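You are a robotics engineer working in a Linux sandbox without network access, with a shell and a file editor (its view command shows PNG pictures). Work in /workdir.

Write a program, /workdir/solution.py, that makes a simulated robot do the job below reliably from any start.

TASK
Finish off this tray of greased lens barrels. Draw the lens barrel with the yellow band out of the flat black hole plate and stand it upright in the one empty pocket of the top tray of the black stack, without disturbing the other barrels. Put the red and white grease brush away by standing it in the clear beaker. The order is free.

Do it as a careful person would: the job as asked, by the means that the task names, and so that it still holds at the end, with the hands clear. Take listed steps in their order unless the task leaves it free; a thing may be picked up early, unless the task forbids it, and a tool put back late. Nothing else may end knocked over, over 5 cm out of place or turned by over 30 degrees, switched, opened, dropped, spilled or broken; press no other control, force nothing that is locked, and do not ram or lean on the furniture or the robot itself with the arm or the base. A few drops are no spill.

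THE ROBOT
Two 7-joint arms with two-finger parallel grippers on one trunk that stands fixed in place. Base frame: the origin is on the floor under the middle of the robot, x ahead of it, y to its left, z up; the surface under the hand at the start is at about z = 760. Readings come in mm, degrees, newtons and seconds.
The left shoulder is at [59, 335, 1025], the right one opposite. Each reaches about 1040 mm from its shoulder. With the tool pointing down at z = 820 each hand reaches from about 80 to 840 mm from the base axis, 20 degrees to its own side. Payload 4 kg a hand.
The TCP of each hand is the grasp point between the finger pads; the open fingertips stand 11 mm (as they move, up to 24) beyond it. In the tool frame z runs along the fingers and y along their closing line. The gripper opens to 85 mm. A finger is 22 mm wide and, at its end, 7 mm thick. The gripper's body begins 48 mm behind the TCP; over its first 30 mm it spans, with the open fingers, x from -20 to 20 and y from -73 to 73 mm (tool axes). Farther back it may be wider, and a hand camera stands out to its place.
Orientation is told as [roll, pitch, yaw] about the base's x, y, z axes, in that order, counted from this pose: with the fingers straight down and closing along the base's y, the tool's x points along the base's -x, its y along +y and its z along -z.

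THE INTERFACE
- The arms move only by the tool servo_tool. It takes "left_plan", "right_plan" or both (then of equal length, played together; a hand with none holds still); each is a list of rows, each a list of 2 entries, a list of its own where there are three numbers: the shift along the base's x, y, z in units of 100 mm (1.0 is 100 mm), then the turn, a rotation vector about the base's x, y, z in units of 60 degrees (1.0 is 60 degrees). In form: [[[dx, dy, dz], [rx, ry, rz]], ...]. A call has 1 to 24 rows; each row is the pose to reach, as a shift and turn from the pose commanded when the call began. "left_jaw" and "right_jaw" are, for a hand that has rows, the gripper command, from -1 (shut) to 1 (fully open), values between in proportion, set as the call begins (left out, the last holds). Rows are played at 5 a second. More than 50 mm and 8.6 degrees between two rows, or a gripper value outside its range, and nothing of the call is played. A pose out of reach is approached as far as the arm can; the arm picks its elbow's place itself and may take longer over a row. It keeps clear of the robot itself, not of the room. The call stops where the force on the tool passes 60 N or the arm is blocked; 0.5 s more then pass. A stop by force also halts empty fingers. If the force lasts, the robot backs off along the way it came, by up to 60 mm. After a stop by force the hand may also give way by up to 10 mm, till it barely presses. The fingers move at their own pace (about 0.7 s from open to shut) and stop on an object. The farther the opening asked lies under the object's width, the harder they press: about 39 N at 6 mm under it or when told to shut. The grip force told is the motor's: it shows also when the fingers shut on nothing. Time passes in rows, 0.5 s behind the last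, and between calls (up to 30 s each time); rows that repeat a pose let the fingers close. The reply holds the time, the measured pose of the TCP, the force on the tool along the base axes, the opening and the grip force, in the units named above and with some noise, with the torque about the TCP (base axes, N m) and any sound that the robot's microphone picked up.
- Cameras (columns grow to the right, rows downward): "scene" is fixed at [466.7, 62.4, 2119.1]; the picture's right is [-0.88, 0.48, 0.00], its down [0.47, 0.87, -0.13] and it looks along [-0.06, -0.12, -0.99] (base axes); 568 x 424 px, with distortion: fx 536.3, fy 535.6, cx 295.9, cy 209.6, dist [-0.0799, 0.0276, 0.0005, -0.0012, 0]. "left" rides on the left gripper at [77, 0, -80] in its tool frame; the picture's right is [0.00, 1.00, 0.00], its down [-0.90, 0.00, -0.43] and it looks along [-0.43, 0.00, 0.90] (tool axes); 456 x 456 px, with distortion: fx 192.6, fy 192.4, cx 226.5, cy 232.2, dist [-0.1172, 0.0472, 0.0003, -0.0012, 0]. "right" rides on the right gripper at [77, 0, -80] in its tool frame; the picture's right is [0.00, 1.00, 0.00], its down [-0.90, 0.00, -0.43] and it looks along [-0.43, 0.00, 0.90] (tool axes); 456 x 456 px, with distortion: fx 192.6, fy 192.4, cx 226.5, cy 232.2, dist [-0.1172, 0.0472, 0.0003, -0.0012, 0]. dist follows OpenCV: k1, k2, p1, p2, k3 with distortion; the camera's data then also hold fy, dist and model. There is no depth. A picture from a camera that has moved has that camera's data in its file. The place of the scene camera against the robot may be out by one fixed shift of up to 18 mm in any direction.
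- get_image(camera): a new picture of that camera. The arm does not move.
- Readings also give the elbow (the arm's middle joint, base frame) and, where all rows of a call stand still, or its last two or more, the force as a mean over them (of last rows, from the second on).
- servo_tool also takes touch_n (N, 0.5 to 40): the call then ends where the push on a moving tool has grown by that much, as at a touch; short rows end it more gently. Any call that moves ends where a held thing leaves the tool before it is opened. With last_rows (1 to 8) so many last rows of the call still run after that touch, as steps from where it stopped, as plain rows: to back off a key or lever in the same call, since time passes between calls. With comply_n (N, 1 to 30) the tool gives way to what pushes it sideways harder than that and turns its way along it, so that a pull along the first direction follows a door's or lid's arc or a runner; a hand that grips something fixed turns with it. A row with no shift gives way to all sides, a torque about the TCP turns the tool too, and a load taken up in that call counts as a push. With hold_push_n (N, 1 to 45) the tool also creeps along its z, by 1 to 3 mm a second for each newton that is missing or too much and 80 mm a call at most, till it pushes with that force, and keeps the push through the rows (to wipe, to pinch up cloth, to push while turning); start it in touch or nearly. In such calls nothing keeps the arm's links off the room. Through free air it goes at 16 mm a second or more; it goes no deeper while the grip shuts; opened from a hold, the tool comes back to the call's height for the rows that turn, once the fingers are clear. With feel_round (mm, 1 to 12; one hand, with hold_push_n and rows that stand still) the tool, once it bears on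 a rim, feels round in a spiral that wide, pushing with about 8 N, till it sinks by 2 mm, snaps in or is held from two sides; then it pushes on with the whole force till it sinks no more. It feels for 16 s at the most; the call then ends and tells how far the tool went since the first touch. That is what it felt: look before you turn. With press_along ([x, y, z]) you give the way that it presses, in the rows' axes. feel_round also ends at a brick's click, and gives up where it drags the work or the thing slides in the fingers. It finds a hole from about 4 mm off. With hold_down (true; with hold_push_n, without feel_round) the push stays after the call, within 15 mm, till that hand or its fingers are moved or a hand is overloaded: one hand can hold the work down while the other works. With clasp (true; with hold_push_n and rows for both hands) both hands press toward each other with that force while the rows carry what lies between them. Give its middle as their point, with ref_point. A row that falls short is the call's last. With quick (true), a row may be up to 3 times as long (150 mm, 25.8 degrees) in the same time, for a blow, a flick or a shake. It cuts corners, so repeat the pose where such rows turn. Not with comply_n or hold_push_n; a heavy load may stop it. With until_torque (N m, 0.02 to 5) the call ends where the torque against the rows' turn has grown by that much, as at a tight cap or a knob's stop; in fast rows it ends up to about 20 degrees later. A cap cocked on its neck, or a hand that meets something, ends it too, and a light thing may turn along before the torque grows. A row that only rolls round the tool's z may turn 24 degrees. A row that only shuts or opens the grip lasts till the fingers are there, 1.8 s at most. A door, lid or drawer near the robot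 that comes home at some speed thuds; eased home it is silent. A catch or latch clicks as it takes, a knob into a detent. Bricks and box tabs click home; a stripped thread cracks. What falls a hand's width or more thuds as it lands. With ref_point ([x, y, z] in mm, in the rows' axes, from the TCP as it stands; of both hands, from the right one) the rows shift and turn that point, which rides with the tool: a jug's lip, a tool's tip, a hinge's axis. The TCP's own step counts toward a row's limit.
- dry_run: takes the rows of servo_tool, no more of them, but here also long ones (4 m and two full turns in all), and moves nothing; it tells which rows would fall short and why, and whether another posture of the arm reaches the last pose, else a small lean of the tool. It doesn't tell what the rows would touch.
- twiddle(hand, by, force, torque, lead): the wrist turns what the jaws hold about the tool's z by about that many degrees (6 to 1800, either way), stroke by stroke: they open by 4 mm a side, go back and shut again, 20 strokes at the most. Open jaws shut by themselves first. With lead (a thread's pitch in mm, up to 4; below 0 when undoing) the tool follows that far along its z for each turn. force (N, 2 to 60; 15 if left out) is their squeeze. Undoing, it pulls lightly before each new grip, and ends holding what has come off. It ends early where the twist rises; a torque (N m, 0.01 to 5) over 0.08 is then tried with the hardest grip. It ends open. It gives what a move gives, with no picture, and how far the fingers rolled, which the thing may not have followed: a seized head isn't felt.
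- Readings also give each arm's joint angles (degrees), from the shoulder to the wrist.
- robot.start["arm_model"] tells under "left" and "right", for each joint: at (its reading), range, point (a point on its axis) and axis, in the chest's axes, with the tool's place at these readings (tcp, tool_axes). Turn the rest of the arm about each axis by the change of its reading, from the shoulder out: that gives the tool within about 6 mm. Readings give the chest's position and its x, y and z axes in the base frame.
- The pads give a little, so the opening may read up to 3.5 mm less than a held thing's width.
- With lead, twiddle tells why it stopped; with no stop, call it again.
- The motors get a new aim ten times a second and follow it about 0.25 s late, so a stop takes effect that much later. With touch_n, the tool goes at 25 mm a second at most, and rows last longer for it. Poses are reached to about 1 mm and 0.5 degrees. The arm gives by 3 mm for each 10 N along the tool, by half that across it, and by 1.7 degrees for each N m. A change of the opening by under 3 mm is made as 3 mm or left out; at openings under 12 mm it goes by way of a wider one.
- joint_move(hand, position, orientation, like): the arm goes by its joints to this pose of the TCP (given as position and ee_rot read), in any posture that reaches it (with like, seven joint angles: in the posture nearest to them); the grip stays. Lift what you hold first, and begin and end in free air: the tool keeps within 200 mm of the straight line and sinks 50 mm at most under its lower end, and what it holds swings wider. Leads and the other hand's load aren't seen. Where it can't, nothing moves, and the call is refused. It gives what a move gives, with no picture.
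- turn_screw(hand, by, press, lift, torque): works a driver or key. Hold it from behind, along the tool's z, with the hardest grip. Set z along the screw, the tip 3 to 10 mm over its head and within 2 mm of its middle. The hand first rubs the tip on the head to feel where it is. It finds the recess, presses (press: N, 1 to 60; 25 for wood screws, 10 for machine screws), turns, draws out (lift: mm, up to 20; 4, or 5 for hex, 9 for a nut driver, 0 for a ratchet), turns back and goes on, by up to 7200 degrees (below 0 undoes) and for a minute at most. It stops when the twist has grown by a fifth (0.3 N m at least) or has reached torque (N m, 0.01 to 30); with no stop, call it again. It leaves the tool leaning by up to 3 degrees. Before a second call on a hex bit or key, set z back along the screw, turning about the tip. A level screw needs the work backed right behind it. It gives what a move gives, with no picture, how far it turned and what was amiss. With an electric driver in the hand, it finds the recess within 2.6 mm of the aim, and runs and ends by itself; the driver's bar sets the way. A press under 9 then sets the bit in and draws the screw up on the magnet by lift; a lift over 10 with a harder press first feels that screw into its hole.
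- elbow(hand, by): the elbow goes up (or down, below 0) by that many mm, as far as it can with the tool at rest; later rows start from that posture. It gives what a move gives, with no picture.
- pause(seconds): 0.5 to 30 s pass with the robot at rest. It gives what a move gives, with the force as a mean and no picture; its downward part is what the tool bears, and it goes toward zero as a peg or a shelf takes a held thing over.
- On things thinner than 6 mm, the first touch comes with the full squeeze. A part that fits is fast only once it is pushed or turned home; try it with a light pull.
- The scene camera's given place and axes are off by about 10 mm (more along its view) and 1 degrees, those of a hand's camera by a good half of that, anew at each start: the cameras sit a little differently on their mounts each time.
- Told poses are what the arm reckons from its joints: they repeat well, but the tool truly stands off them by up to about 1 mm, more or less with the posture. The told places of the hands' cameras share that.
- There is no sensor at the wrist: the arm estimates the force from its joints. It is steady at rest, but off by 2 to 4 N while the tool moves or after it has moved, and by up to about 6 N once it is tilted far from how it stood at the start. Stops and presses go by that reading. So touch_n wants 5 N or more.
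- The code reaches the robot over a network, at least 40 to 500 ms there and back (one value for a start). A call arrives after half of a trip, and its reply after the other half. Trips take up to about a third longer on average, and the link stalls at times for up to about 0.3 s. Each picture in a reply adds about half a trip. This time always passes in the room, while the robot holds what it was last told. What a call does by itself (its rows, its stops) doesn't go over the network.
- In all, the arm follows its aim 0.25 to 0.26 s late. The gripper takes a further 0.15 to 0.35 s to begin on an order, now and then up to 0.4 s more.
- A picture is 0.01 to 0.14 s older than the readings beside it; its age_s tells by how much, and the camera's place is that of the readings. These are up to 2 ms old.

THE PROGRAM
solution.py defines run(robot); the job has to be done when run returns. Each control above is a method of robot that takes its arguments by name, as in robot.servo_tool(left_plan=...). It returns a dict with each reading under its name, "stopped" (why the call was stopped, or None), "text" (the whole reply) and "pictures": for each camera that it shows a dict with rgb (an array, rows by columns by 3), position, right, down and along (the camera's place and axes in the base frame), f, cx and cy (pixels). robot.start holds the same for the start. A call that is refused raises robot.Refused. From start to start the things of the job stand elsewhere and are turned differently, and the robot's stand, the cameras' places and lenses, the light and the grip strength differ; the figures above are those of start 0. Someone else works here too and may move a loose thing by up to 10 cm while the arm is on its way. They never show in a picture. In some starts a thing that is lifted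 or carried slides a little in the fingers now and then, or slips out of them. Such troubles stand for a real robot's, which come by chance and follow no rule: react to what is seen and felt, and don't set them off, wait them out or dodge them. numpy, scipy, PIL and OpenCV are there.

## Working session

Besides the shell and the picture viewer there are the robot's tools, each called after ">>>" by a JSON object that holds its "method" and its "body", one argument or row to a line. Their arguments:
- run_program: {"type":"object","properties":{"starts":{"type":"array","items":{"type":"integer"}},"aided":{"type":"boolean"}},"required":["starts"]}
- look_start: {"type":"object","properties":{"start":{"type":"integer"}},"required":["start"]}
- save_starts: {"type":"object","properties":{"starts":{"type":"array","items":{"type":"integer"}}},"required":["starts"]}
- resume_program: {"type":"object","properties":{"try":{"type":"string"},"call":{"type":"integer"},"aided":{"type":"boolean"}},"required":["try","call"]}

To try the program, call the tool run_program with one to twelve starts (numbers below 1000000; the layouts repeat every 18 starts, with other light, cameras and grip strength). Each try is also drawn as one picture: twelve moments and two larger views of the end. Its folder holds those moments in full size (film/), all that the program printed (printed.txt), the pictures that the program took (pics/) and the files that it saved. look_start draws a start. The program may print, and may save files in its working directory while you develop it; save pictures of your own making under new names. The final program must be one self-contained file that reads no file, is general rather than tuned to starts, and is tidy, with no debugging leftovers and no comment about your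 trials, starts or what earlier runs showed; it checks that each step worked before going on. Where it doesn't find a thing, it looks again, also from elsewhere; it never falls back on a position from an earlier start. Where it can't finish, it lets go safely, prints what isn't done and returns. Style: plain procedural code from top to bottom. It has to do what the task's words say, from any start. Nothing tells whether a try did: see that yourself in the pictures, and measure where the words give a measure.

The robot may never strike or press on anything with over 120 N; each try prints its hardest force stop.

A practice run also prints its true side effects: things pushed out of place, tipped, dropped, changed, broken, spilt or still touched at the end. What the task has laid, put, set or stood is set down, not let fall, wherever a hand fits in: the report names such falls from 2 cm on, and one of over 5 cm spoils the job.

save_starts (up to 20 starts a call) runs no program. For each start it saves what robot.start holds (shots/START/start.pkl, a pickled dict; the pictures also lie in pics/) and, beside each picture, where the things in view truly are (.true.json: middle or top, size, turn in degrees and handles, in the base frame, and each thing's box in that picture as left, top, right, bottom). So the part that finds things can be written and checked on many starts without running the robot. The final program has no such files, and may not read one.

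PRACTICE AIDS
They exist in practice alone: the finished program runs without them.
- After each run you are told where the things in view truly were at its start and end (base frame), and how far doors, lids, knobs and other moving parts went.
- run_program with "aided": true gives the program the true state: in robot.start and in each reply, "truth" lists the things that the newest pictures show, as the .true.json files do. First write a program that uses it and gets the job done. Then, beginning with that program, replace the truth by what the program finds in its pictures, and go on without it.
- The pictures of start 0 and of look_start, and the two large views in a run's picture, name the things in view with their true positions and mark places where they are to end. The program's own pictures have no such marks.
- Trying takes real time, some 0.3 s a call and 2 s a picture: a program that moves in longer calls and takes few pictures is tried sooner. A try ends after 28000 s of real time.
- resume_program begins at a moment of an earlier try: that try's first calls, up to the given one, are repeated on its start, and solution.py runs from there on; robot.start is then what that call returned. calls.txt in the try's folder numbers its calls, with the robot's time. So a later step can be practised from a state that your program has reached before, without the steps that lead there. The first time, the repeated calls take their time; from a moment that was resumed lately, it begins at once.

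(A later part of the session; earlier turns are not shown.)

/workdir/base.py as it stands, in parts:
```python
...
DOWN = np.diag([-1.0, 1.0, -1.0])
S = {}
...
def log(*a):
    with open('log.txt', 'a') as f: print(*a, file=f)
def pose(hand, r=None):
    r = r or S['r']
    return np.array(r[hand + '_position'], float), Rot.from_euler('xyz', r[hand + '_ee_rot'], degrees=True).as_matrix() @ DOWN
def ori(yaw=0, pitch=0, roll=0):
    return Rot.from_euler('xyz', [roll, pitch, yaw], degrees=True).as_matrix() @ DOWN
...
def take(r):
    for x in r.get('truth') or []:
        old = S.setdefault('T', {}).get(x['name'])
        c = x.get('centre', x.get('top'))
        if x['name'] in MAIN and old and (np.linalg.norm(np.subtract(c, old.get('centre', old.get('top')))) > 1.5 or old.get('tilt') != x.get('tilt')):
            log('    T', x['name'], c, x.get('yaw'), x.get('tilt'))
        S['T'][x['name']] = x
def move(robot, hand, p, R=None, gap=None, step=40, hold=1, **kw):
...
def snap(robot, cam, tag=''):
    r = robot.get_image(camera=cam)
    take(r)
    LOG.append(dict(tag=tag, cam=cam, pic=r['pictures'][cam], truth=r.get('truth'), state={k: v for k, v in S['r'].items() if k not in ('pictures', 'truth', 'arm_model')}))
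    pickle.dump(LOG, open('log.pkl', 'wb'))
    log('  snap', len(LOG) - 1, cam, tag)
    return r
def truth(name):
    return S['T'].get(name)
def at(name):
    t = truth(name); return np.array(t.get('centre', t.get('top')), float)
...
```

>>> {"method": "run_program", "body": {
  "starts": [100,201,302,403,504,605,706,807,908,1009],
  "aided": true
}}

```text
start 100: the program ran to its end; ended at 142 s after 90 calls; force stops 0; side effects: none; picture: runs/007_start100/film.png
truly, at the start (base frame, mm): sample lens barrel middle [484.0, 44.0, 790.0], turned -90.0 degrees; front right pocket top [488.0, 167.0, 854.0], turned -77.0 degrees; grease brush middle [434.0, -211.0, 764.0], turned 65.0 degrees; beaker top [750.0, -170.0, 764.0], turned -90.0 degrees; lens barrel middle [478.0, 211.0, 872.0], turned -90.0 degrees; lens barrel middle [468.0, 255.0, 872.0], turned -90.0 degrees; lens barrel middle [523.0, 222.0, 872.0], turned -90.0 degrees; lens barrel middle [533.0, 178.0, 872.0], turned -90.0 degrees; lens barrel middle [513.0, 265.0, 872.0], turned -90.0 degrees; lens barrel middle [458.0, 299.0, 872.0], turned -90.0 degrees; lens barrel middle [503.0, 309.0, 872.0], turned -90.0 degrees; lens barrel middle [568.0, 232.0, 872.0], turned -90.0 degrees; lens barrel middle [578.0, 188.0, 872.0], turned -90.0 degrees; lens barrel middle [558.0, 276.0, 872.0], turned -90.0 degrees; top blister tray middle [562.0, 253.0, 862.0], turned -77.0 degrees; lens barrel middle [548.0, 320.0, 872.0], turned -90.0 degrees
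truly, at the end (base frame, mm): sample lens barrel middle [489.0, 167.0, 872.0], turned -90.0 degrees; front right pocket top [488.0, 167.0, 854.0], turned -77.0 degrees; grease brush middle [774.0, -158.0, 854.0], turned 24.0 degrees; beaker top [750.0, -170.0, 764.0], turned -90.0 degrees; lab beaker middle [750.0, -168.0, 807.0], turned -90.0 degrees; lens barrel middle [626.0, 64.0, 790.0], turned -146.0 degrees; greased lens barrel middle [622.0, 198.0, 872.0], turned -137.0 degrees; lens barrel middle [598.0, 67.0, 790.0], turned 67.0 degrees; lens barrel middle [623.0, 31.0, 790.0], turned 51.0 degrees; lens barrel middle [595.0, 34.0, 790.0], turned -99.0 degrees; lens barrel middle [653.0, 61.0, 790.0], turned 154.0 degrees; lens barrel middle [650.0, 29.0, 790.0], turned -68.0 degrees; lens barrel middle [619.0, -2.0, 790.0], turned 87.0 degrees; lens barrel middle [592.0, 1.0, 790.0], turned -127.0 degrees; greased lens barrel middle [667.0, 208.0, 872.0], turned 8.0 degrees; lens barrel middle [647.0, -4.0, 790.0], turned 110.0 degrees
truly, parts that move: loupe case lid turns from 0 (shut) to 100 (open) degrees: -0 at the start, -0 to -0 on the way, -0 at the end
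brush [24. 12. 90.] 58 58 barrel [ 1.  0. 18.]
{'front right pocket': array([0., 0., 0.]), 'beaker': array([0., 0., 0.])}

start 201: the program ran to its end; ended at 153 s after 90 calls; force stops 0; side effects: brush was dropped, not set down; picture: runs/007_start201/film.png
truly, at the start (base frame, mm): sample lens barrel middle [484.0, 44.0, 790.0], turned -90.0 degrees; front right pocket top [488.0, 167.0, 854.0], turned -77.0 degrees; grease brush middle [434.0, -211.0, 764.0], turned 65.0 degrees; beaker top [803.0, -165.0, 764.0], turned 170.0 degrees; lens barrel middle [478.0, 211.0, 872.0], turned -90.0 degrees; lens barrel middle [468.0, 255.0, 872.0], turned -90.0 degrees; lens barrel middle [533.0, 178.0, 872.0], turned -90.0 degrees; lens barrel middle [523.0, 222.0, 872.0], turned -90.0 degrees; lens barrel middle [513.0, 265.0, 872.0], turned -90.0 degrees; lens barrel middle [458.0, 299.0, 872.0], turned -90.0 degrees; lens barrel middle [578.0, 188.0, 872.0], turned -90.0 degrees; lens barrel middle [568.0, 232.0, 872.0], turned -90.0 degrees; lens barrel middle [503.0, 309.0, 872.0], turned -90.0 degrees; lens barrel middle [558.0, 276.0, 872.0], turned -90.0 degrees; top blister tray middle [562.0, 253.0, 862.0], turned -77.0 degrees; lens barrel middle [548.0, 320.0, 872.0], turned -90.0 degrees
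truly, at the end (base frame, mm): sample lens barrel middle [487.0, 167.0, 872.0], turned -90.0 degrees; front right pocket top [488.0, 167.0, 854.0], turned -77.0 degrees; grease brush middle [930.0, -112.0, 764.0], turned 44.0 degrees; beaker top [803.0, -165.0, 764.0], turned 170.0 degrees; lab beaker middle [805.0, -165.0, 807.0], turned 170.0 degrees; lens barrel middle [653.0, 61.0, 790.0], turned 154.0 degrees; greased lens barrel middle [667.0, 208.0, 872.0], turned 8.0 degrees; lens barrel middle [626.0, 64.0, 790.0], turned -146.0 degrees; lens barrel middle [650.0, 29.0, 790.0], turned -68.0 degrees; lens barrel middle [623.0, 31.0, 790.0], turned 51.0 degrees; lens barrel middle [598.0, 67.0, 790.0], turned 67.0 degrees; lens barrel middle [647.0, -4.0, 790.0], turned 110.0 degrees; lens barrel middle [595.0, 34.0, 790.0], turned -99.0 degrees; lens barrel middle [619.0, -2.0, 790.0], turned 87.0 degrees; lens barrel middle [592.0, 1.0, 790.0], turned -127.0 degrees; lens barrel middle [533.0, 178.0, 872.0], turned -90.0 degrees
truly, parts that move: loupe case lid turns from 0 (shut) to 100 (open) degrees: -0 at the start, -0 to -0 on the way, -0 at the end
brush [127.  53.   0.] 0 0 barrel [-1.  0. 18.]
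{'front right pocket': array([0., 0., 0.]), 'beaker': array([0., 0., 0.])}

start 302: the program ran to its end; ended at 141 s after 90 calls; force stops 0; side effects: none; picture: runs/007_start302/film.png
truly, at the start (base frame, mm): sample lens barrel middle [434.0, 94.0, 790.0], turned -90.0 degrees; front right pocket top [438.0, 217.0, 854.0], turned -77.0 degrees; grease brush middle [384.0, -161.0, 764.0], turned 65.0 degrees; beaker top [751.0, -130.0, 764.0], turned -52.0 degrees; lens barrel middle [483.0, 228.0, 872.0], turned -90.0 degrees; lens barrel middle [428.0, 261.0, 872.0], turned -90.0 degrees; lens barrel middle [473.0, 272.0, 872.0], turned -90.0 degrees; lens barrel middle [528.0, 238.0, 872.0], turned -90.0 degrees; lens barrel middle [418.0, 305.0, 872.0], turned -90.0 degrees; lens barrel middle [518.0, 282.0, 872.0], turned -90.0 degrees; lens barrel middle [463.0, 316.0, 872.0], turned -90.0 degrees; greased lens barrel middle [572.0, 248.0, 872.0], turned -137.0 degrees; lens barrel middle [408.0, 349.0, 872.0], turned -90.0 degrees; lens barrel middle [508.0, 326.0, 872.0], turned -90.0 degrees; top blister tray middle [512.0, 304.0, 862.0], turned -77.0 degrees; greased lens barrel middle [562.0, 292.0, 872.0], turned -8.0 degrees
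truly, at the end (base frame, mm): sample lens barrel middle [438.0, 217.0, 872.0], turned -90.0 degrees; front right pocket top [438.0, 217.0, 854.0], turned -77.0 degrees; grease brush middle [773.0, -115.0, 854.0], turned 29.0 degrees; beaker top [751.0, -130.0, 764.0], turned -52.0 degrees; lab beaker middle [750.0, -129.0, 807.0], turned -52.0 degrees; lens barrel middle [603.0, 112.0, 790.0], turned 154.0 degrees; lens barrel middle [600.0, 79.0, 790.0], turned -68.0 degrees; lens barrel middle [576.0, 114.0, 790.0], turned -146.0 degrees; lens barrel middle [573.0, 81.0, 790.0], turned 51.0 degrees; lens barrel middle [597.0, 46.0, 790.0], turned 110.0 degrees; lens barrel middle [548.0, 117.0, 790.0], turned 67.0 degrees; lens barrel middle [569.0, 48.0, 790.0], turned 87.0 degrees; lens barrel middle [545.0, 84.0, 790.0], turned -99.0 degrees; greased lens barrel middle [617.0, 258.0, 872.0], turned 8.0 degrees; lens barrel middle [542.0, 51.0, 790.0], turned -127.0 degrees; lens barrel middle [514.0, 54.0, 790.0], turned -6.0 degrees
brush [22. 15. 90.] 58 58 barrel [ 0.  0. 18.]
{'front right pocket': array([0., 0., 0.]), 'beaker': array([0., 0., 0.])}

start 403: the program ran to its end; ended at 83 s after 72 calls; force stops 0; side effects: none; picture: runs/007_start403/film.png
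truly, at the start (base frame, mm): sample lens barrel middle [534.0, 94.0, 790.0], turned -90.0 degrees; front right pocket top [538.0, 217.0, 854.0], turned -77.0 degrees; grease brush middle [484.0, -161.0, 764.0], turned 65.0 degrees; beaker top [873.0, -122.0, 764.0], turned -147.0 degrees; lens barrel middle [528.0, 261.0, 872.0], turned -90.0 degrees; lens barrel middle [518.0, 305.0, 872.0], turned -90.0 degrees; lens barrel middle [583.0, 228.0, 872.0], turned -90.0 degrees; lens barrel middle [573.0, 272.0, 872.0], turned -90.0 degrees; lens barrel middle [508.0, 349.0, 872.0], turned -90.0 degrees; lens barrel middle [563.0, 315.0, 872.0], turned -90.0 degrees; lens barrel middle [628.0, 238.0, 872.0], turned -90.0 degrees; lens barrel middle [553.0, 359.0, 872.0], turned -90.0 degrees; lens barrel middle [618.0, 282.0, 872.0], turned -90.0 degrees; lens barrel middle [484.0, 128.0, 790.0], turned -150.0 degrees; lens barrel middle [608.0, 326.0, 872.0], turned -90.0 degrees; top blister tray middle [612.0, 303.0, 862.0], turned -77.0 degrees
truly, at the end (base frame, mm): sample lens barrel middle [538.0, 218.0, 872.0], turned -85.0 degrees; front right pocket top [538.0, 217.0, 854.0], turned -77.0 degrees; grease brush middle [798.0, -269.0, 764.0], turned 65.0 degrees; beaker top [873.0, -122.0, 764.0], turned -147.0 degrees; white wrapping paper middle [597.0, -130.0, 768.0], its own corners [[561.0, 2.0, 787.0], [462.0, -177.0, 765.0], [632.0, -260.0, 772.0], [725.0, -91.0, 781.0]], 96% lying open; grease dish middle [577.0, -136.0, 773.0], turned -90.0 degrees; lens barrel middle [697.0, 46.0, 790.0], turned 110.0 degrees; lens barrel middle [669.0, 48.0, 790.0], turned 87.0 degrees; lens barrel middle [642.0, 51.0, 790.0], turned -127.0 degrees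; lens barrel middle [614.0, 53.0, 790.0], turned -6.0 degrees; lab beaker middle [874.0, -121.0, 807.0], turned -147.0 degrees; lens barrel middle [700.0, 79.0, 790.0], turned -68.0 degrees; lens barrel middle [673.0, 81.0, 790.0], turned 51.0 degrees; lens barrel middle [645.0, 84.0, 790.0], turned -99.0 degrees; black parts box middle [690.0, -325.0, 775.0], turned -80.0 degrees; lower hole plate middle [617.0, 86.0, 774.0], turned -95.0 degrees
truly, parts that move: loupe case lid turns from 0 (shut) to 100 (open) degrees: -0 at the start, -0 to -0 on the way, -0 at the end; bench scale tare button slides from 0 (shut) to 2 (open) mm: -0 at the start, -0 to -0 on the way, -0 at the end
brush lost later {'name': 'grease brush', 'centre': [798.0, -269.0, 764.0], 'size': [210.0, 9.0, 8.0], 'yaw': 65.0, 'tilt': 90, 'foot_top_z': [759.0, 769.0]}
{'front right pocket': array([0., 0., 0.]), 'beaker': array([0., 0., 0.])}

start 504: the program ran to its end; ended at 155 s after 90 calls; force stops 0; side effects: none; picture: runs/007_start504/film.png
truly, at the start (base frame, mm): sample lens barrel middle [434.0, 44.0, 790.0], turned -90.0 degrees; front right pocket top [438.0, 167.0, 854.0], turned -77.0 degrees; grease brush middle [384.0, -211.0, 764.0], turned 65.0 degrees; beaker top [700.0, -170.0, 764.0], turned -90.0 degrees; lens barrel middle [483.0, 178.0, 872.0], turned -90.0 degrees; lens barrel middle [428.0, 211.0, 872.0], turned -90.0 degrees; lens barrel middle [473.0, 222.0, 872.0], turned -90.0 degrees; lens barrel middle [528.0, 188.0, 872.0], turned -90.0 degrees; lens barrel middle [518.0, 232.0, 872.0], turned -90.0 degrees; lens barrel middle [418.0, 255.0, 872.0], turned -90.0 degrees; lens barrel middle [463.0, 265.0, 872.0], turned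 -90.0 degrees; greased lens barrel middle [572.0, 198.0, 872.0], turned -137.0 degrees; top blister tray middle [512.0, 253.0, 862.0], turned -77.0 degrees; lens barrel middle [508.0, 276.0, 872.0], turned -90.0 degrees; greased lens barrel middle [562.0, 242.0, 872.0], turned -8.0 degrees; lens barrel middle [408.0, 299.0, 872.0], turned -90.0 degrees
truly, at the end (base frame, mm): sample lens barrel middle [437.0, 168.0, 872.0], turned -90.0 degrees; front right pocket top [438.0, 167.0, 854.0], turned -77.0 degrees; grease brush middle [723.0, -157.0, 854.0], turned 26.0 degrees; beaker top [700.0, -170.0, 764.0], turned -90.0 degrees; lab beaker middle [700.0, -168.0, 807.0], turned -90.0 degrees; lens barrel middle [576.0, 64.0, 790.0], turned -146.0 degrees; lens barrel middle [548.0, 67.0, 790.0], turned 67.0 degrees; lens barrel middle [573.0, 31.0, 790.0], turned 51.0 degrees; lens barrel middle [545.0, 34.0, 790.0], turned -99.0 degrees; lens barrel middle [603.0, 61.0, 790.0], turned 154.0 degrees; lens barrel middle [483.0, 178.0, 872.0], turned -90.0 degrees; lens barrel middle [600.0, 29.0, 790.0], turned -68.0 degrees; lens barrel middle [569.0, -2.0, 790.0], turned 87.0 degrees; lens barrel middle [542.0, 1.0, 790.0], turned -127.0 degrees; lens barrel middle [597.0, -4.0, 790.0], turned 110.0 degrees; greased lens barrel middle [617.0, 208.0, 872.0], turned 8.0 degrees
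brush [23. 13. 90.] 59 59 barrel [-1.  1. 18.]
{'front right pocket': array([0., 0., 0.]), 'beaker': array([0., 0., 0.])}

start 605: the program ran to its end; ended at 126 s after 90 calls; force stops 0; side effects: none; picture: runs/007_start605/film.png
truly, at the start (base frame, mm): sample lens barrel middle [534.0, 94.0, 790.0], turned -90.0 degrees; front right pocket top [538.0, 217.0, 854.0], turned -77.0 degrees; grease brush middle [484.0, -161.0, 764.0], turned 65.0 degrees; beaker top [800.0, -120.0, 764.0], turned -90.0 degrees; lens barrel middle [528.0, 261.0, 872.0], turned -90.0 degrees; lens barrel middle [583.0, 228.0, 872.0], turned -90.0 degrees; lens barrel middle [518.0, 305.0, 872.0], turned -90.0 degrees; lens barrel middle [573.0, 272.0, 872.0], turned -90.0 degrees; lens barrel middle [563.0, 315.0, 872.0], turned -90.0 degrees; lens barrel middle [508.0, 349.0, 872.0], turned -90.0 degrees; lens barrel middle [628.0, 238.0, 872.0], turned -90.0 degrees; lens barrel middle [484.0, 128.0, 790.0], turned -150.0 degrees; lens barrel middle [618.0, 282.0, 872.0], turned -90.0 degrees; lens barrel middle [553.0, 359.0, 872.0], turned -90.0 degrees; top blister tray middle [612.0, 303.0, 862.0], turned -77.0 degrees; lens barrel middle [608.0, 326.0, 872.0], turned -90.0 degrees
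truly, at the end (base frame, mm): sample lens barrel middle [538.0, 217.0, 872.0], turned -90.0 degrees; front right pocket top [538.0, 217.0, 854.0], turned -77.0 degrees; grease brush middle [823.0, -107.0, 854.0], turned 27.0 degrees; beaker top [800.0, -120.0, 764.0], turned -90.0 degrees; lab beaker middle [800.0, -118.0, 807.0], turned -90.0 degrees; lens barrel middle [676.0, 114.0, 790.0], turned -146.0 degrees; lens barrel middle [648.0, 117.0, 790.0], turned 67.0 degrees; lens barrel middle [673.0, 81.0, 790.0], turned 51.0 degrees; lens barrel middle [645.0, 84.0, 790.0], turned -99.0 degrees; lens barrel middle [703.0, 111.0, 790.0], turned 154.0 degrees; lens barrel middle [583.0, 228.0, 872.0], turned -90.0 degrees; lens barrel middle [700.0, 79.0, 790.0], turned -68.0 degrees; lens barrel middle [669.0, 48.0, 790.0], turned 87.0 degrees; lens barrel middle [642.0, 51.0, 790.0], turned -127.0 degrees; greased lens barrel middle [717.0, 258.0, 872.0], turned 8.0 degrees; lens barrel middle [697.0, 46.0, 790.0], turned 110.0 degrees
truly, parts that move: loupe case lid turns from 0 (shut) to 100 (open) degrees: -0 at the start, -0 to -0 on the way, -0 at the end
brush [23. 13. 90.] 59 59 barrel [ 0.  0. 18.]
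{'front right pocket': array([0., 0., 0.]), 'beaker': array([0., 0., 0.])}

start 706: the program ran to its end; ended at 171 s after 103 calls; force stops 0; side effects: none; picture: runs/007_start706/film.png
truly, at the start (base frame, mm): sample lens barrel middle [534.0, 44.0, 790.0], turned -90.0 degrees; front right pocket top [538.0, 167.0, 854.0], turned -77.0 degrees; grease brush middle [484.0, -211.0, 764.0], turned 65.0 degrees; beaker top [801.0, -131.0, 764.0], turned 103.0 degrees; lens barrel middle [528.0, 211.0, 872.0], turned -90.0 degrees; lens barrel middle [518.0, 255.0, 872.0], turned -90.0 degrees; lens barrel middle [508.0, 299.0, 872.0], turned -90.0 degrees; lens barrel middle [583.0, 178.0, 872.0], turned -90.0 degrees; lens barrel middle [573.0, 222.0, 872.0], turned -90.0 degrees; lens barrel middle [563.0, 265.0, 872.0], turned -90.0 degrees; lens barrel middle [553.0, 309.0, 872.0], turned -90.0 degrees; lens barrel middle [484.0, 78.0, 790.0], turned -150.0 degrees; folded white wipe middle [457.0, -141.0, 765.0], its own corners [[461.0, -79.0, 761.0], [454.0, -79.0, 762.0], [450.0, -81.0, 763.0], [461.0, -83.0, 764.0]], 28% lying open; lens barrel middle [628.0, 188.0, 872.0], turned -90.0 degrees; lens barrel middle [618.0, 232.0, 872.0], turned -90.0 degrees; lens barrel middle [608.0, 276.0, 872.0], turned -90.0 degrees
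truly, at the end (base frame, mm): sample lens barrel middle [538.0, 167.0, 872.0], turned -98.0 degrees; front right pocket top [538.0, 167.0, 854.0], turned -77.0 degrees; grease brush middle [825.0, -121.0, 855.0], turned 25.0 degrees; beaker top [801.0, -131.0, 764.0], turned 103.0 degrees; lens barrel middle [583.0, 178.0, 872.0], turned -90.0 degrees; lab beaker middle [801.0, -133.0, 807.0], turned 103.0 degrees; greased lens barrel middle [717.0, 208.0, 872.0], turned 8.0 degrees; lens barrel middle [676.0, 64.0, 790.0], turned -146.0 degrees; lens barrel middle [648.0, 67.0, 790.0], turned 67.0 degrees; lens barrel middle [703.0, 61.0, 790.0], turned 154.0 degrees; lens barrel middle [573.0, 222.0, 872.0], turned -90.0 degrees; lens barrel middle [673.0, 31.0, 790.0], turned 51.0 degrees; lens barrel middle [645.0, 34.0, 790.0], turned -99.0 degrees; greased lens barrel middle [707.0, 252.0, 872.0], turned -133.0 degrees; lens barrel middle [700.0, 29.0, 790.0], turned -68.0 degrees; top blister tray middle [612.0, 253.0, 862.0], turned -77.0 degrees
truly, parts that move: loupe case lid turns from 0 (shut) to 100 (open) degrees: -0 at the start, -0 to -0 on the way, -0 at the end
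barrel lost {'name': 'sample lens barrel', 'centre': [533.0, 44.0, 790.0], 'size': [24.0, 24.0, 36.0], 'yaw': -98.0, 'tilt': 0, 'foot_top_z': [772.0, 808.0]}
brush [24. 10. 91.] 59 59 barrel [ 0.  0. 18.]
{'front right pocket': array([0., 0., 0.]), 'beaker': array([0., 0., 0.])}

start 807: the program ran to its end; ended at 165 s after 90 calls; force stops 0; side effects: none; picture: runs/007_start807/film.png
truly, at the start (base frame, mm): sample lens barrel middle [484.0, 44.0, 790.0], turned -90.0 degrees; front right pocket top [488.0, 167.0, 854.0], turned -77.0 degrees; grease brush middle [434.0, -211.0, 764.0], turned 65.0 degrees; beaker top [750.0, -170.0, 764.0], turned -90.0 degrees; lens barrel middle [478.0, 211.0, 872.0], turned -90.0 degrees; lens barrel middle [533.0, 178.0, 872.0], turned -90.0 degrees; lens barrel middle [523.0, 222.0, 872.0], turned -90.0 degrees; lens barrel middle [468.0, 255.0, 872.0], turned -90.0 degrees; lens barrel middle [578.0, 188.0, 872.0], turned -90.0 degrees; lens barrel middle [513.0, 265.0, 872.0], turned -90.0 degrees; lens barrel middle [568.0, 232.0, 872.0], turned -90.0 degrees; lens barrel middle [458.0, 299.0, 872.0], turned -90.0 degrees; greased lens barrel middle [622.0, 198.0, 872.0], turned -137.0 degrees; top blister tray middle [562.0, 253.0, 862.0], turned -77.0 degrees; lens barrel middle [558.0, 276.0, 872.0], turned -90.0 degrees; lens barrel middle [503.0, 309.0, 872.0], turned -90.0 degrees
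truly, at the end (base frame, mm): sample lens barrel middle [488.0, 167.0, 872.0], turned -90.0 degrees; front right pocket top [488.0, 167.0, 854.0], turned -77.0 degrees; grease brush middle [774.0, -158.0, 854.0], turned 24.0 degrees; beaker top [750.0, -170.0, 764.0], turned -90.0 degrees; lab beaker middle [750.0, -168.0, 807.0], turned -90.0 degrees; lens barrel middle [626.0, 64.0, 790.0], turned -146.0 degrees; lens barrel middle [598.0, 67.0, 790.0], turned 67.0 degrees; greased lens barrel middle [622.0, 198.0, 872.0], turned -137.0 degrees; lens barrel middle [623.0, 31.0, 790.0], turned 51.0 degrees; lens barrel middle [595.0, 34.0, 790.0], turned -99.0 degrees; lens barrel middle [653.0, 61.0, 790.0], turned 154.0 degrees; lens barrel middle [650.0, 29.0, 790.0], turned -68.0 degrees; lens barrel middle [619.0, -2.0, 790.0], turned 87.0 degrees; lens barrel middle [592.0, 1.0, 790.0], turned -127.0 degrees; greased lens barrel middle [667.0, 208.0, 872.0], turned 8.0 degrees; lens barrel middle [647.0, -4.0, 790.0], turned 110.0 degrees
truly, parts that move: loupe case lid turns from 0 (shut) to 100 (open) degrees: -0 at the start, -0 to -0 on the way, -0 at the end
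brush [24. 12. 90.] 59 59 barrel [ 0.  0. 18.]
{'front right pocket': array([0., 0., 0.]), 'beaker': array([0., 0., 0.])}

start 908: the program ran to its end; ended at 113 s after 81 calls; force stops 0; side effects: none; picture: runs/007_start908/film.png
truly, at the start (base frame, mm): sample lens barrel middle [484.0, 44.0, 790.0], turned -90.0 degrees; front right pocket top [488.0, 167.0, 854.0], turned -77.0 degrees; grease brush middle [434.0, -211.0, 764.0], turned 65.0 degrees; beaker top [750.0, -170.0, 764.0], turned -90.0 degrees; lens barrel middle [478.0, 211.0, 872.0], turned -90.0 degrees; lens barrel middle [533.0, 178.0, 872.0], turned -90.0 degrees; lens barrel middle [523.0, 222.0, 872.0], turned -90.0 degrees; lens barrel middle [468.0, 255.0, 872.0], turned -90.0 degrees; lens barrel middle [578.0, 188.0, 872.0], turned -90.0 degrees; lens barrel middle [513.0, 265.0, 872.0], turned -90.0 degrees; lens barrel middle [568.0, 232.0, 872.0], turned -90.0 degrees; lens barrel middle [458.0, 299.0, 872.0], turned -90.0 degrees; greased lens barrel middle [622.0, 198.0, 872.0], turned -137.0 degrees; top blister tray middle [562.0, 253.0, 862.0], turned -77.0 degrees; lens barrel middle [558.0, 276.0, 872.0], turned -90.0 degrees; lens barrel middle [503.0, 309.0, 872.0], turned -90.0 degrees
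truly, at the end (base frame, mm): sample lens barrel middle [488.0, 119.0, 790.0], turned 110.0 degrees; grease brush middle [773.0, -157.0, 854.0], turned 26.0 degrees; beaker top [750.0, -170.0, 764.0], turned -90.0 degrees; lab beaker middle [750.0, -168.0, 807.0], turned -90.0 degrees; lens barrel middle [578.0, 188.0, 872.0], turned -90.0 degrees; lens barrel middle [626.0, 64.0, 790.0], turned -146.0 degrees; lens barrel middle [598.0, 67.0, 790.0], turned 67.0 degrees; lens barrel middle [623.0, 31.0, 790.0], turned 51.0 degrees; lens barrel middle [595.0, 34.0, 790.0], turned -99.0 degrees; lens barrel middle [653.0, 61.0, 790.0], turned 154.0 degrees; lens barrel middle [650.0, 29.0, 790.0], turned -68.0 degrees; lens barrel middle [619.0, -2.0, 790.0], turned 87.0 degrees; lens barrel middle [592.0, 1.0, 790.0], turned -127.0 degrees; greased lens barrel middle [667.0, 208.0, 872.0], turned 8.0 degrees; lens barrel middle [647.0, -4.0, 790.0], turned 110.0 degrees; lens barrel middle [564.0, 3.0, 790.0], turned -6.0 degrees
truly, parts that move: loupe case lid turns from 0 (shut) to 100 (open) degrees: -0 at the start, -0 to -0 on the way, -0 at the end
barrel lost later {'name': 'sample lens barrel', 'centre': [488.0, 119.0, 790.0], 'size': [24.0, 24.0, 36.0], 'yaw': 110.0, 'tilt': 180, 'foot_top_z': [772.0, 808.0]}
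brush [23. 13. 90.] 59 59 barrel [  0. -48. -64.]
{'front right pocket': array([0., 0., 0.]), 'beaker': array([0., 0., 0.])}

start 1009: the program ran to its end; ended at 152 s after 90 calls; force stops 0; side effects: none; picture: runs/007_start1009/film.png
truly, at the start (base frame, mm): sample lens barrel middle [484.0, 44.0, 790.0], turned -90.0 degrees; front right pocket top [488.0, 167.0, 854.0], turned -77.0 degrees; grease brush middle [434.0, -211.0, 764.0], turned 65.0 degrees; beaker top [750.0, -170.0, 764.0], turned -90.0 degrees; lens barrel middle [478.0, 211.0, 872.0], turned -90.0 degrees; lens barrel middle [533.0, 178.0, 872.0], turned -90.0 degrees; lens barrel middle [523.0, 222.0, 872.0], turned -90.0 degrees; lens barrel middle [468.0, 255.0, 872.0], turned -90.0 degrees; lens barrel middle [578.0, 188.0, 872.0], turned -90.0 degrees; lens barrel middle [513.0, 265.0, 872.0], turned -90.0 degrees; lens barrel middle [568.0, 232.0, 872.0], turned -90.0 degrees; lens barrel middle [458.0, 299.0, 872.0], turned -90.0 degrees; lens barrel middle [558.0, 276.0, 872.0], turned -90.0 degrees; lens barrel middle [503.0, 309.0, 872.0], turned -90.0 degrees; top blister tray middle [562.0, 253.0, 862.0], turned -77.0 degrees; greased lens barrel middle [622.0, 198.0, 872.0], turned -137.0 degrees
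truly, at the end (base frame, mm): sample lens barrel middle [489.0, 167.0, 872.0], turned -90.0 degrees; front right pocket top [488.0, 167.0, 854.0], turned -77.0 degrees; grease brush middle [774.0, -158.0, 854.0], turned 25.0 degrees; beaker top [750.0, -170.0, 764.0], turned -90.0 degrees; lab beaker middle [750.0, -168.0, 807.0], turned -90.0 degrees; greased lens barrel middle [622.0, 198.0, 872.0], turned -137.0 degrees; lens barrel middle [626.0, 64.0, 790.0], turned -146.0 degrees; lens barrel middle [598.0, 67.0, 790.0], turned 67.0 degrees; lens barrel middle [623.0, 31.0, 790.0], turned 51.0 degrees; lens barrel middle [595.0, 34.0, 790.0], turned -99.0 degrees; lens barrel middle [653.0, 61.0, 790.0], turned 154.0 degrees; lens barrel middle [650.0, 29.0, 790.0], turned -68.0 degrees; lens barrel middle [619.0, -2.0, 790.0], turned 87.0 degrees; lens barrel middle [592.0, 1.0, 790.0], turned -127.0 degrees; greased lens barrel middle [667.0, 208.0, 872.0], turned 8.0 degrees; lens barrel middle [647.0, -4.0, 790.0], turned 110.0 degrees
truly, parts that move: loupe case lid turns from 0 (shut) to 100 (open) degrees: -0 at the start, -0 to -0 on the way, -0 at the end
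brush [24. 12. 90.] 59 59 barrel [ 1.  0. 18.]
{'front right pocket': array([0., 0., 0.]), 'beaker': array([0., 0., 0.])}
```

```bash
cd /workdir
f(){ grep -v "snap" runs/007_start$1/log.txt | sed -E 's/-> \[[^]]*\]//; s/t ([0-9.]+) \[[^]]*\]/t \1/' | cut -c1-260 | sed -n "$2"; echo; }; f 706 '9,20p'; f 908 '12,24p'; grep -v snap runs/007_start403/log.txt | tail -9 | sed -E 's/t ([0-9.]+) \[[^]]*\]/t \1/'| cut -c1-300; echo;  grep -v snap runs/007_start201/log.txt | tail -22 | sed -E 's/t ([0-9.]+) \[[^]]*\]/t \1/'| cut -c1-240
```

```text
move left [534.  44. 950.]  [-0.1, -0.2, 0.2] gap 40.0 0.0  t 26.9 []
move left [534.  44. 850.]  [-0.1, -0.2, 0.2] gap 40.0 0.1  t 29.2 []
move left [534.  44. 850.]  [-0.1, -0.2, 0.2] gap 40.0 0.0  t 31.3 []
move left [534.  44. 817.]  [-0.1, -0.2, 0.2] gap 40.0 0.2  t 33.7 []
move left [533.8  43.9 817.3]  [-0.1, -0.2, 0.2] gap 24.0 29.2  t 36.9 []
move left [534.  44. 835.]  [-0.1, -0.2, 0.2] gap 12.7 0.0 stopped in row 6 (left hand): the held thing left the tool; the commanded pose is now the measured one t 39.4 []
move left [534.  44. 950.]  [-0.2, -0.3, 0.2] gap 15.7 0.0  t 41.7 []
move left [533.  44. 950.]  [0.3, 0.1, 0.2] gap 39.7 0.1  t 43.5 []
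move left [533.  44. 850.]  [0.3, 0.1, 0.2] gap 39.7 0.0  t 45.8 []
move left [533.  44. 850.]  [0.3, 0.1, 0.2] gap 39.7 0.0  t 47.8 []
move left [533.  44. 817.]  [0.3, 0.1, 0.2] gap 39.7 0.2  t 50.2 []
move left [532.5  44.1 817.3]  [0.3, 0.1, 0.2] gap 23.5 29.6  t 53.2 []

move left [484.  44. 817.]  [0.1, 0.3, -0.1] gap 39.9 0.1  t 25.1 []
move left [483.9  44.4 816.5]  [0.1, 0.3, -0.1] gap 24.1 34.2  t 27.6 []
move left [484.  44. 835.]  [0.1, 0.3, -0.1] gap 24.1 33.9  t 29.6 []
    T sample lens barrel [484.0, 44.0, 809.0] -90.0 0
move left [484.  44. 950.]  [-0.1, 0.0, -0.1] gap 24.1 34.1  t 31.3 []
    T sample lens barrel [484.0, 44.0, 924.0] -90.0 0
move left [528. 167. 945.]  [-0.3, 0.0, -0.2] gap 14.3 0.1 stopped in row 4 (left hand): the held thing left the tool; the commanded pose is now the measured one t 32.8 ['heard: thud']
    T sample lens barrel [488.0, 119.0, 790.0] 110.0 180
move left [518. 167. 940.]  [-0.1, 0.0, -0.1] gap 14.3 0.0  t 34.0 []
move left [ 380  340 1100]  [-0.4, 0.2, -0.3] gap 85.0 0.1  t 37.2 []
move right [ 465.6 -191.  1002.8]  [0.0, -0.1, 0.0] gap 85.0 0.1  t 39.0 []
move right [ 429.4 -113.7  953.9]  [-0.1, -25.2, -59.9] gap 85.0 0.0  t 41.8 []
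move right [ 439.7 -250.3  931.5]  [0.0, 20.2, -120.2] gap 85.0 0.0  t 44.8 []

move right [ 491.7 -145.7  787. ] -> [491.8, -145.4, 787.1] [0.0, -0.3, -114.8] gap 22.4 0.1  t 72.6 []
move right [ 491.8 -145.4  787.1] -> [491.7, -145.4, 787.0] [0.0, -0.3, -114.8] gap 8.5 22.8  t 75.1 []
move right [ 491.2 -145.6  830. ] -> [491.1, -145.3, 829.7] [0.0, -0.3, -114.8] gap 8.5 22.6  t 77.0 []
    T grease brush [483.0, -161.0, 807.0] 65.0 0
move right [ 491.2 -145.6  980. ] -> [490.5, -146.0, 980.3] [-0.1, -0.3, -114.8] gap 8.5 22.8  t 78.7 []
    T grease brush [483.0, -161.0, 956.0] 65.0 2
move right [ 771.5 -263.5  952.1] -> [772.0, -264.1, 951.1] [0.2, 40.2, -155.1] gap 0.0 17.2 stopped in row 9 (right hand): the held thing left the tool; the commanded pose is now the measured one t 81.1 ['heard: thud']
    T grease brush [798.0, -269.0, 764.0] 65.0 90
move right [ 671.8 -119.5  908.2] -> [671.4, -119.4, 907.8] [0.0, 55.0, -155.5] gap 0.0 16.9  t 83.0 []

move right [ 441.2 -195.6  778. ] -> [441.9, -195.8, 784.9] [0.2, 0.1, -114.9] gap 22.1 0.1 stopped in row 16 (right hand): the force on the tool changed by as much as was asked; the commanded pose now lies on the row's line, as far along a
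move right [ 441.9 -195.8  786.9] -> [442.1, -195.9, 787.3] [0.2, 0.2, -114.9] gap 22.1 0.1  t 92.1 []
move right [ 442.1 -195.9  787.3] -> [441.9, -195.9, 787.1] [0.2, 0.2, -114.9] gap 8.4 35.2  t 95.3 []
move right [ 441.2 -195.6  830. ] -> [441.4, -195.6, 830.0] [0.2, 0.2, -114.9] gap 8.4 35.8  t 98.1 []
    T grease brush [434.0, -211.0, 807.0] 65.0 0
move right [ 441.2 -195.6  980. ] -> [440.7, -195.9, 980.7] [0.2, 0.1, -114.9] gap 8.4 35.3  t 100.5 []
    T grease brush [434.0, -212.0, 958.0] 65.0 0
move right [ 697.2 -303.2  952.1] -> [697.8, -303.5, 951.1] [0.0, 40.0, -157.1] gap 8.4 36.0  t 103.8 []
    T grease brush [699.0, -303.0, 922.0] 23.0 40
move right [ 602.  -156.2  908.2] -> [601.1, -155.1, 908.2] [0.2, 54.9, -157.0] gap 8.4 36.2  t 106.5 []
    T grease brush [610.0, -152.0, 880.0] 23.0 56
move left [ 500  280 1080] -> [500.6, 279.6, 1079.8] [0.2, 19.9, 59.8] gap 85.1 0.0  t 109.8 []
move left [667.3  70.  938.4] -> [667.0, 70.9, 938.4] [0.0, 65.0, 120.3] gap 85.1 0.0  t 113.0 []
move right [ 800.7 -165.4  999. ] -> [801.2, -166.1, 999.1] [-0.7, 80.0, -157.9] gap 8.4 36.1  t 115.9 []
    T grease brush [820.0, -159.0, 977.0] 22.0 81
move right [ 800.7 -165.4  999. ] -> [800.7, -164.5, 999.0] [-0.6, 80.0, -157.7] gap 8.4 35.7  t 119.0 []
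move right [ 800.7 -165.4  939. ] -> [799.8, -164.7, 991.7] [-0.5, 80.1, -157.7] gap 0.0 28.6 stopped in row 1 (right hand): the held thing left the tool; the commanded pose is now the measured one t 120.0 ['heard: thud']
    T grease brush [930.0, -112.0, 764.0] 44.0 0
move right [ 811.3 -160.9  896.7] -> [811.2, -160.2, 896.5] [0.2, 63.9, -156.9] gap 0.0 28.6  t 121.7 []
move right [ 811.3 -160.9  879.7] -> [811.2, -161.3, 879.4] [0.2, 63.9, -156.9] gap 0.0 28.2  t 124.6 []
move right [ 811.2 -161.3  879.4] -> [811.2, -161.3, 879.6] [0.2, 64.0, -156.9] gap 40.0 0.0  t 127.9 []
move right [ 744.9 -189.2  914.7] -> [744.8, -189.1, 914.4] [-0.4, 64.1, -157.6] gap 85.1 0.1  t 129.9 []
```

```bash
cd /workdir; python3 - <<'E'
import pickle,numpy as np,cv2,glob
from scipy.spatial.transform import Rotation as Rot
np.set_printoptions(precision=1,suppress=True)
DOWN=np.diag([-1.,1,-1])
for s in [201,403,100,706]:
  out=[]
  for e in pickle.load(open(f'runs/007_start{s}/log.pkl','rb')):
    if e['cam']=='right' and e['tag'] in('gripped','lifted','held','heldbeaker','abovebeaker','seated'):
        st=e['state'];R=Rot.from_euler('xyz',st['right_ee_rot'],degrees=True).as_matrix()@DOWN
        t=[t for t in e['truth'] if t['name']=='grease brush'][0]
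        out.append(f"{e['tag'][:5]} t{st['time_s']} {R.T@(np.array(t['centre'])-st['right_position'])} {t['tilt']-st['right_ee_rot'][1]:.0f}")
  print(s,' | '.join(out))
L=pickle.load(open('runs/007_start201/log.pkl','rb'))
ims=[cv2.resize(e['pic']['rgb'][120:420,160:300,::-1].copy(),None,fx=2,fy=2,interpolation=cv2.INTER_CUBIC) for e in L if e['cam']=='right' and e['tag'] in('gripped','held','heldbeaker','abovebeaker')]
ims.append(cv2.resize([e for e in L if e['cam']=='left' and e['tag']=='abovebeaker'][0]['pic']['rgb'][:,:,::-1].copy(),(600,600)))
cv2.imwrite('v/a.png',np.hstack(ims))
E
```

```text
201 gripp t95.3 [-16.7   0.   23. ] -0 | lifte t98.1 [-17.2  -0.3  22.9] -0 | held t100.5 [-16.6   0.2  22.7] -0 | heldb t103.8 [-17.1   0.   22.4] 0 | heldb t106.5 [-17.7   0.5  23.9] 1 | above t115.9 [-18.2  -0.1  24. ] 1 | seate t124.6 [-47.    0.7 166.3] -64
403 gripp t75.1 [-17.3  -0.4  23.1] 0 | lifte t77.0 [-17.5  -0.8  22.8] 0 | held t78.7 [-16.6  -0.5  24.4] 2 | heldb t81.1 [-104.3   14.8  156.8] 50 | heldb t83.0 [-87.3 188.6 126. ] 35
100 gripp t87.9 [-17.2   0.9  22.5] -0 | lifte t90.3 [-17.4   0.5  22.2] 1 | held t92.5 [-18.4   0.5  22. ] 1 | heldb t95.5 [-16.8   0.9  22.6] -0 | heldb t98.2 [-16.6   0.9  22.5] 0 | above t107.0 [-16.9   0.6  22.8] -0 | seate t115.2 [-16.6   1.4  21.9] -1
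706 gripp t113.5 [-16.4   0.8  23. ] 0 | lifte t116.1 [-16.4  -0.   23.1] 0 | held t118.7 [-16.2   0.1  22.7] 0 | heldb t121.8 [-15.9  -0.3  23.2] 1 | heldb t124.5 [-15.8   1.1  22.6] 0 | above t133.8 [-16.4   0.4  22. ] 1 | seate t142.6 [-15.8   0.3  21.8] 0
```

View /workdir/v/a.png

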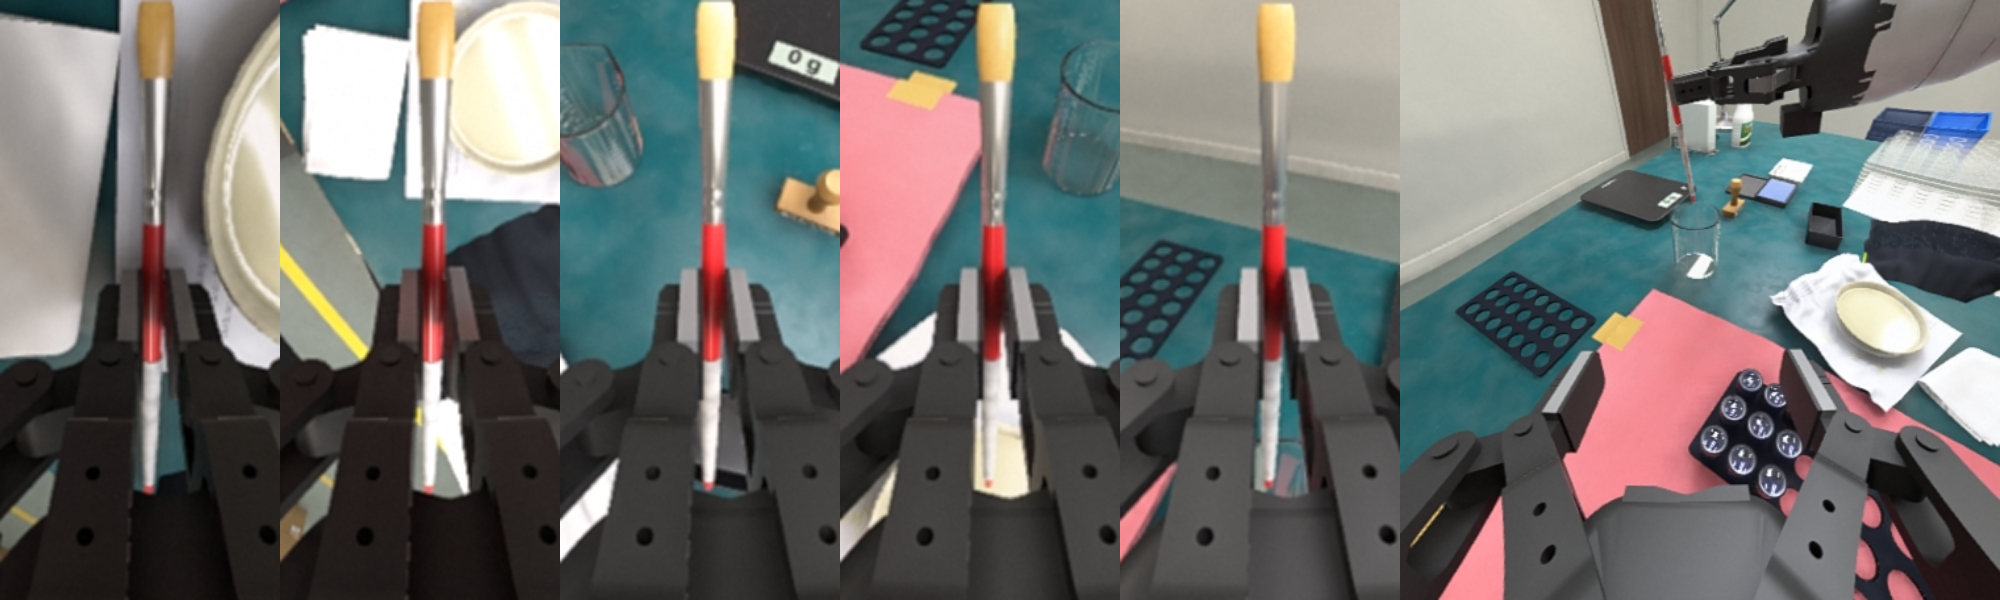

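```bash
cd /workdir; python3 - <<'E'
import pickle,numpy as np,cv2,glob
from scipy.spatial.transform import Rotation as Rot
np.set_printoptions(precision=0,suppress=True)
DOWN=np.diag([-1.,1,-1])
for d in sorted(glob.glob('runs/00[67]_*')):
  o1=[];o2=[]
  for e in pickle.load(open(d+'/log.pkl','rb')):
    h=e['cam']
    if h!='scene' and e['tag'] in('gripped','lifted','held','heldbeaker','abovebeaker','heldpocket','abovepocket') and not (h=='left' and 'beaker' in e['tag']):
        st=e['state'];R=Rot.from_euler('xyz',st[h+'_ee_rot'],degrees=True).as_matrix()@DOWN
        t=[t for t in e['truth'] if t['name']==('grease brush' if h=='right' else 'sample lens barrel')]
        if not t: continue
        t=t[0];o=R.T@(np.array(t['centre'])-st[h+'_position'])
        if np.linalg.norm(o)>60: continue
        if h=='left': o1.append(f"{o[0]:.0f},{o[2]:.0f},{t['tilt']},{t['yaw']:.0f}")
        else: o2.append(f"{o[0]:.0f},{o[2]:.1f},{t['tilt']-st['right_ee_rot'][1]:.0f}")
  print(d[9:],' '.join(o1),'||',' '.join(o2))
E
```

```text
start12 -0,27,0,-90 0,27,0,-90 -0,27,0,-90 0,27,0,-90 0,27,0,-90 -0,27,0,-90 || -17,22.6,-0 -17,22.6,-0 -17,22.8,-0 -17,22.7,-0 -16,22.6,0 -16,23.1,0
start14 -0,27,0,-90 0,27,0,-90 0,27,0,-90 0,27,0,-90 -0,27,0,-90 -0,28,0,-90 || -16,23.1,-0 -16,23.2,0 -16,23.5,-0 -16,22.6,0 -17,22.3,0 -17,22.1,-0
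start15 0,27,0,-90 1,27,0,-90 0,27,0,-90 0,28,0,-90 0,27,0,-90 0,27,0,-90 || -18,22.6,0 -18,21.9,0 -17,22.6,0 -17,21.7,-0 -17,22.9,0 -18,23.2,0
start2 -0,27,1,-90 0,27,1,-90 -0,28,1,-90 -0,27,1,-90 -0,28,1,-90 -0,27,1,-90 || -17,23.4,0 -17,23.0,0 -17,22.7,0 -18,22.5,-0 -16,22.4,0 -17,22.5,-0
start5 -1,28,0,-90 -0,28,0,-90 -0,27,0,-90 0,28,0,-90 0,28,0,-90 -0,28,0,-90 || -17,23.1,0 -17,23.2,0 -17,22.9,0 -18,23.1,-0 -18,23.3,0 -18,23.3,-0
start7 -0,26,1,-90 0,26,1,-90 -0,26,1,-90 -0,26,1,-90 0,26,1,-90 -0,26,1,-90 || -17,22.8,-0 -17,22.2,-0 -17,23.0,1 -18,22.7,0 -18,22.6,1 -18,23.6,0
start100 -1,27,0,-90 -1,28,0,-90 -1,27,0,-90 -0,27,0,-90 0,28,0,-90 -1,28,0,-90 || -17,22.5,-0 -17,22.2,1 -18,22.0,1 -17,22.6,-0 -17,22.5,0 -17,22.8,-0
start1009 -0,28,0,-90 0,28,0,-90 0,29,0,-90 1,28,0,-90 0,28,0,-90 -0,28,0,-90 || -17,23.1,0 -16,23.5,0 -17,23.2,0 -16,22.4,1 -17,23.1,0 -17,22.4,1
start201 -0,28,0,-90 1,28,0,-90 1,28,0,-90 0,28,0,-90 -0,27,0,-90 0,28,0,-90 || -17,23.0,-0 -17,22.9,-0 -17,22.7,-0 -17,22.4,0 -18,23.9,1 -18,24.0,1
start302 -0,28,0,-90 0,28,0,-90 0,28,0,-90 0,28,0,-90 0,28,0,-90 0,28,0,-90 || -16,22.8,0 -17,22.4,0 -17,23.2,0 -17,22.1,-0 -16,22.7,0 -17,22.7,1
start403 0,26,0,-90 0,27,0,-90 0,26,0,-90 0,26,0,-85 1,26,0,-85 1,26,0,-85 || -17,23.1,0 -18,22.8,0 -17,24.4,2
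start504 -0,27,0,-90 -0,27,0,-90 -0,27,0,-90 -0,27,0,-90 -1,28,0,-90 -0,27,0,-90 || -17,22.1,-0 -17,21.9,-0 -17,22.5,-0 -17,22.3,0 -17,22.0,0 -17,22.4,0
start605 0,27,0,-90 1,27,0,-90 1,27,0,-90 1,27,0,-90 1,27,0,-90 1,28,0,-90 || -17,22.9,0 -17,22.8,0 -17,22.9,0 -17,21.6,0 -17,22.8,0 -17,22.0,-0
start706 -0,28,0,-90 1,45,0,-98 -1,27,0,-98 -1,28,0,-98 -1,27,0,-98 -1,28,0,-98 -1,28,0,-98 -1,28,0,-98 || -16,23.0,0 -16,23.1,0 -16,22.7,0 -16,23.2,1 -16,22.6,0 -16,22.0,1
start807 -0,27,0,-90 -0,28,0,-90 0,27,0,-90 0,28,0,-90 0,27,0,-90 1,27,0,-90 || -18,23.0,0 -17,22.0,0 -17,23.0,0 -17,21.9,0 -17,22.0,0 -18,22.0,-0
start908 -0,27,0,-90 -0,26,0,-90 1,26,0,-90 || -17,22.4,0 -17,22.4,0 -17,23.4,1 -17,22.8,1 -17,23.1,1 -17,22.5,1
```

```bash
cd /workdir
cat > aid3.py <<'E'
def shuffle(robot, hand, name, home, n, amp):
    out = []
    last = None
    for i in range(n):
        r = move(robot, hand, home + [amp * (i % 2), 0, 0], step=20)
        p, R = pose(hand); t = truth(name); o = R.T @ (at(name) - p)
        if r['stopped']:
            out.append(f"t{r['time_s']} LOST {at(name)} {t['tilt']}"); break
        cur = np.r_[o, t['tilt'], t['yaw']]
        if last is None or np.abs(cur - last).max() > 1.7:
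            out.append(f"t{r['time_s']} {cur.round()}"); last = cur
    print(hand, ' '.join(out), 'end', r['time_s'])
    return not r['stopped']
def run(robot):
    S['r'] = robot.start
    take(robot.start)
    B = 'sample lens barrel'
    move(robot, 'right', [380, -340, 1100])
    b = at(B)
    move(robot, 'left', [b[0], b[1], 900], ori(0), gap=40)
    for k in range(3):
        b = at(B)
        move(robot, 'left', [b[0], b[1], 860], gap=40)
        move(robot, 'left', [b[0], b[1], 816])
        move(robot, 'left', pose('left')[0], gap=15, hold=5)
        r = move(robot, 'left', [b[0], b[1], 835], step=4)
        if r['stopped']: print('lost at lift', r['time_s']); continue
        if shuffle(robot, 'left', B, np.array([b[0], b[1], 830]), 25, 30):
            move(robot, 'left', [b[0], b[1], 830]); move(robot, 'left', [b[0], b[1], 816], step=3, touch_n=6)
            move(robot, 'left', pose('left')[0], gap=40, hold=4); break
        if truth(B)['tilt'] > 10: break
    move(robot, 'left', pose('left')[0] + [0, 0, 150]); move(robot, 'left', [380, 340, 1100])
    B = 'grease brush'
    for k in range(3):
        t = truth(B); yaw = t['yaw']; g = at(B) + 17 * np.array([np.cos(np.radians(yaw)), np.sin(np.radians(yaw)), 0])
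        move(robot, 'right', [g[0], g[1], 920], ori(yaw - 180), gap=22)
        move(robot, 'right', [g[0], g[1], 805])
        move(robot, 'right', [g[0], g[1], 778], step=2, touch_n=6)
        move(robot, 'right', pose('right')[0] + [0, 0, 0.5])
        move(robot, 'right', pose('right')[0], gap=0, hold=5)
        if shuffle(robot, 'right', B, np.array([g[0], g[1], 850]), 25, -60): break
    snap(robot, 'right')
E
cat base.py aid3.py > solution.py
```

```text
(no output)
```

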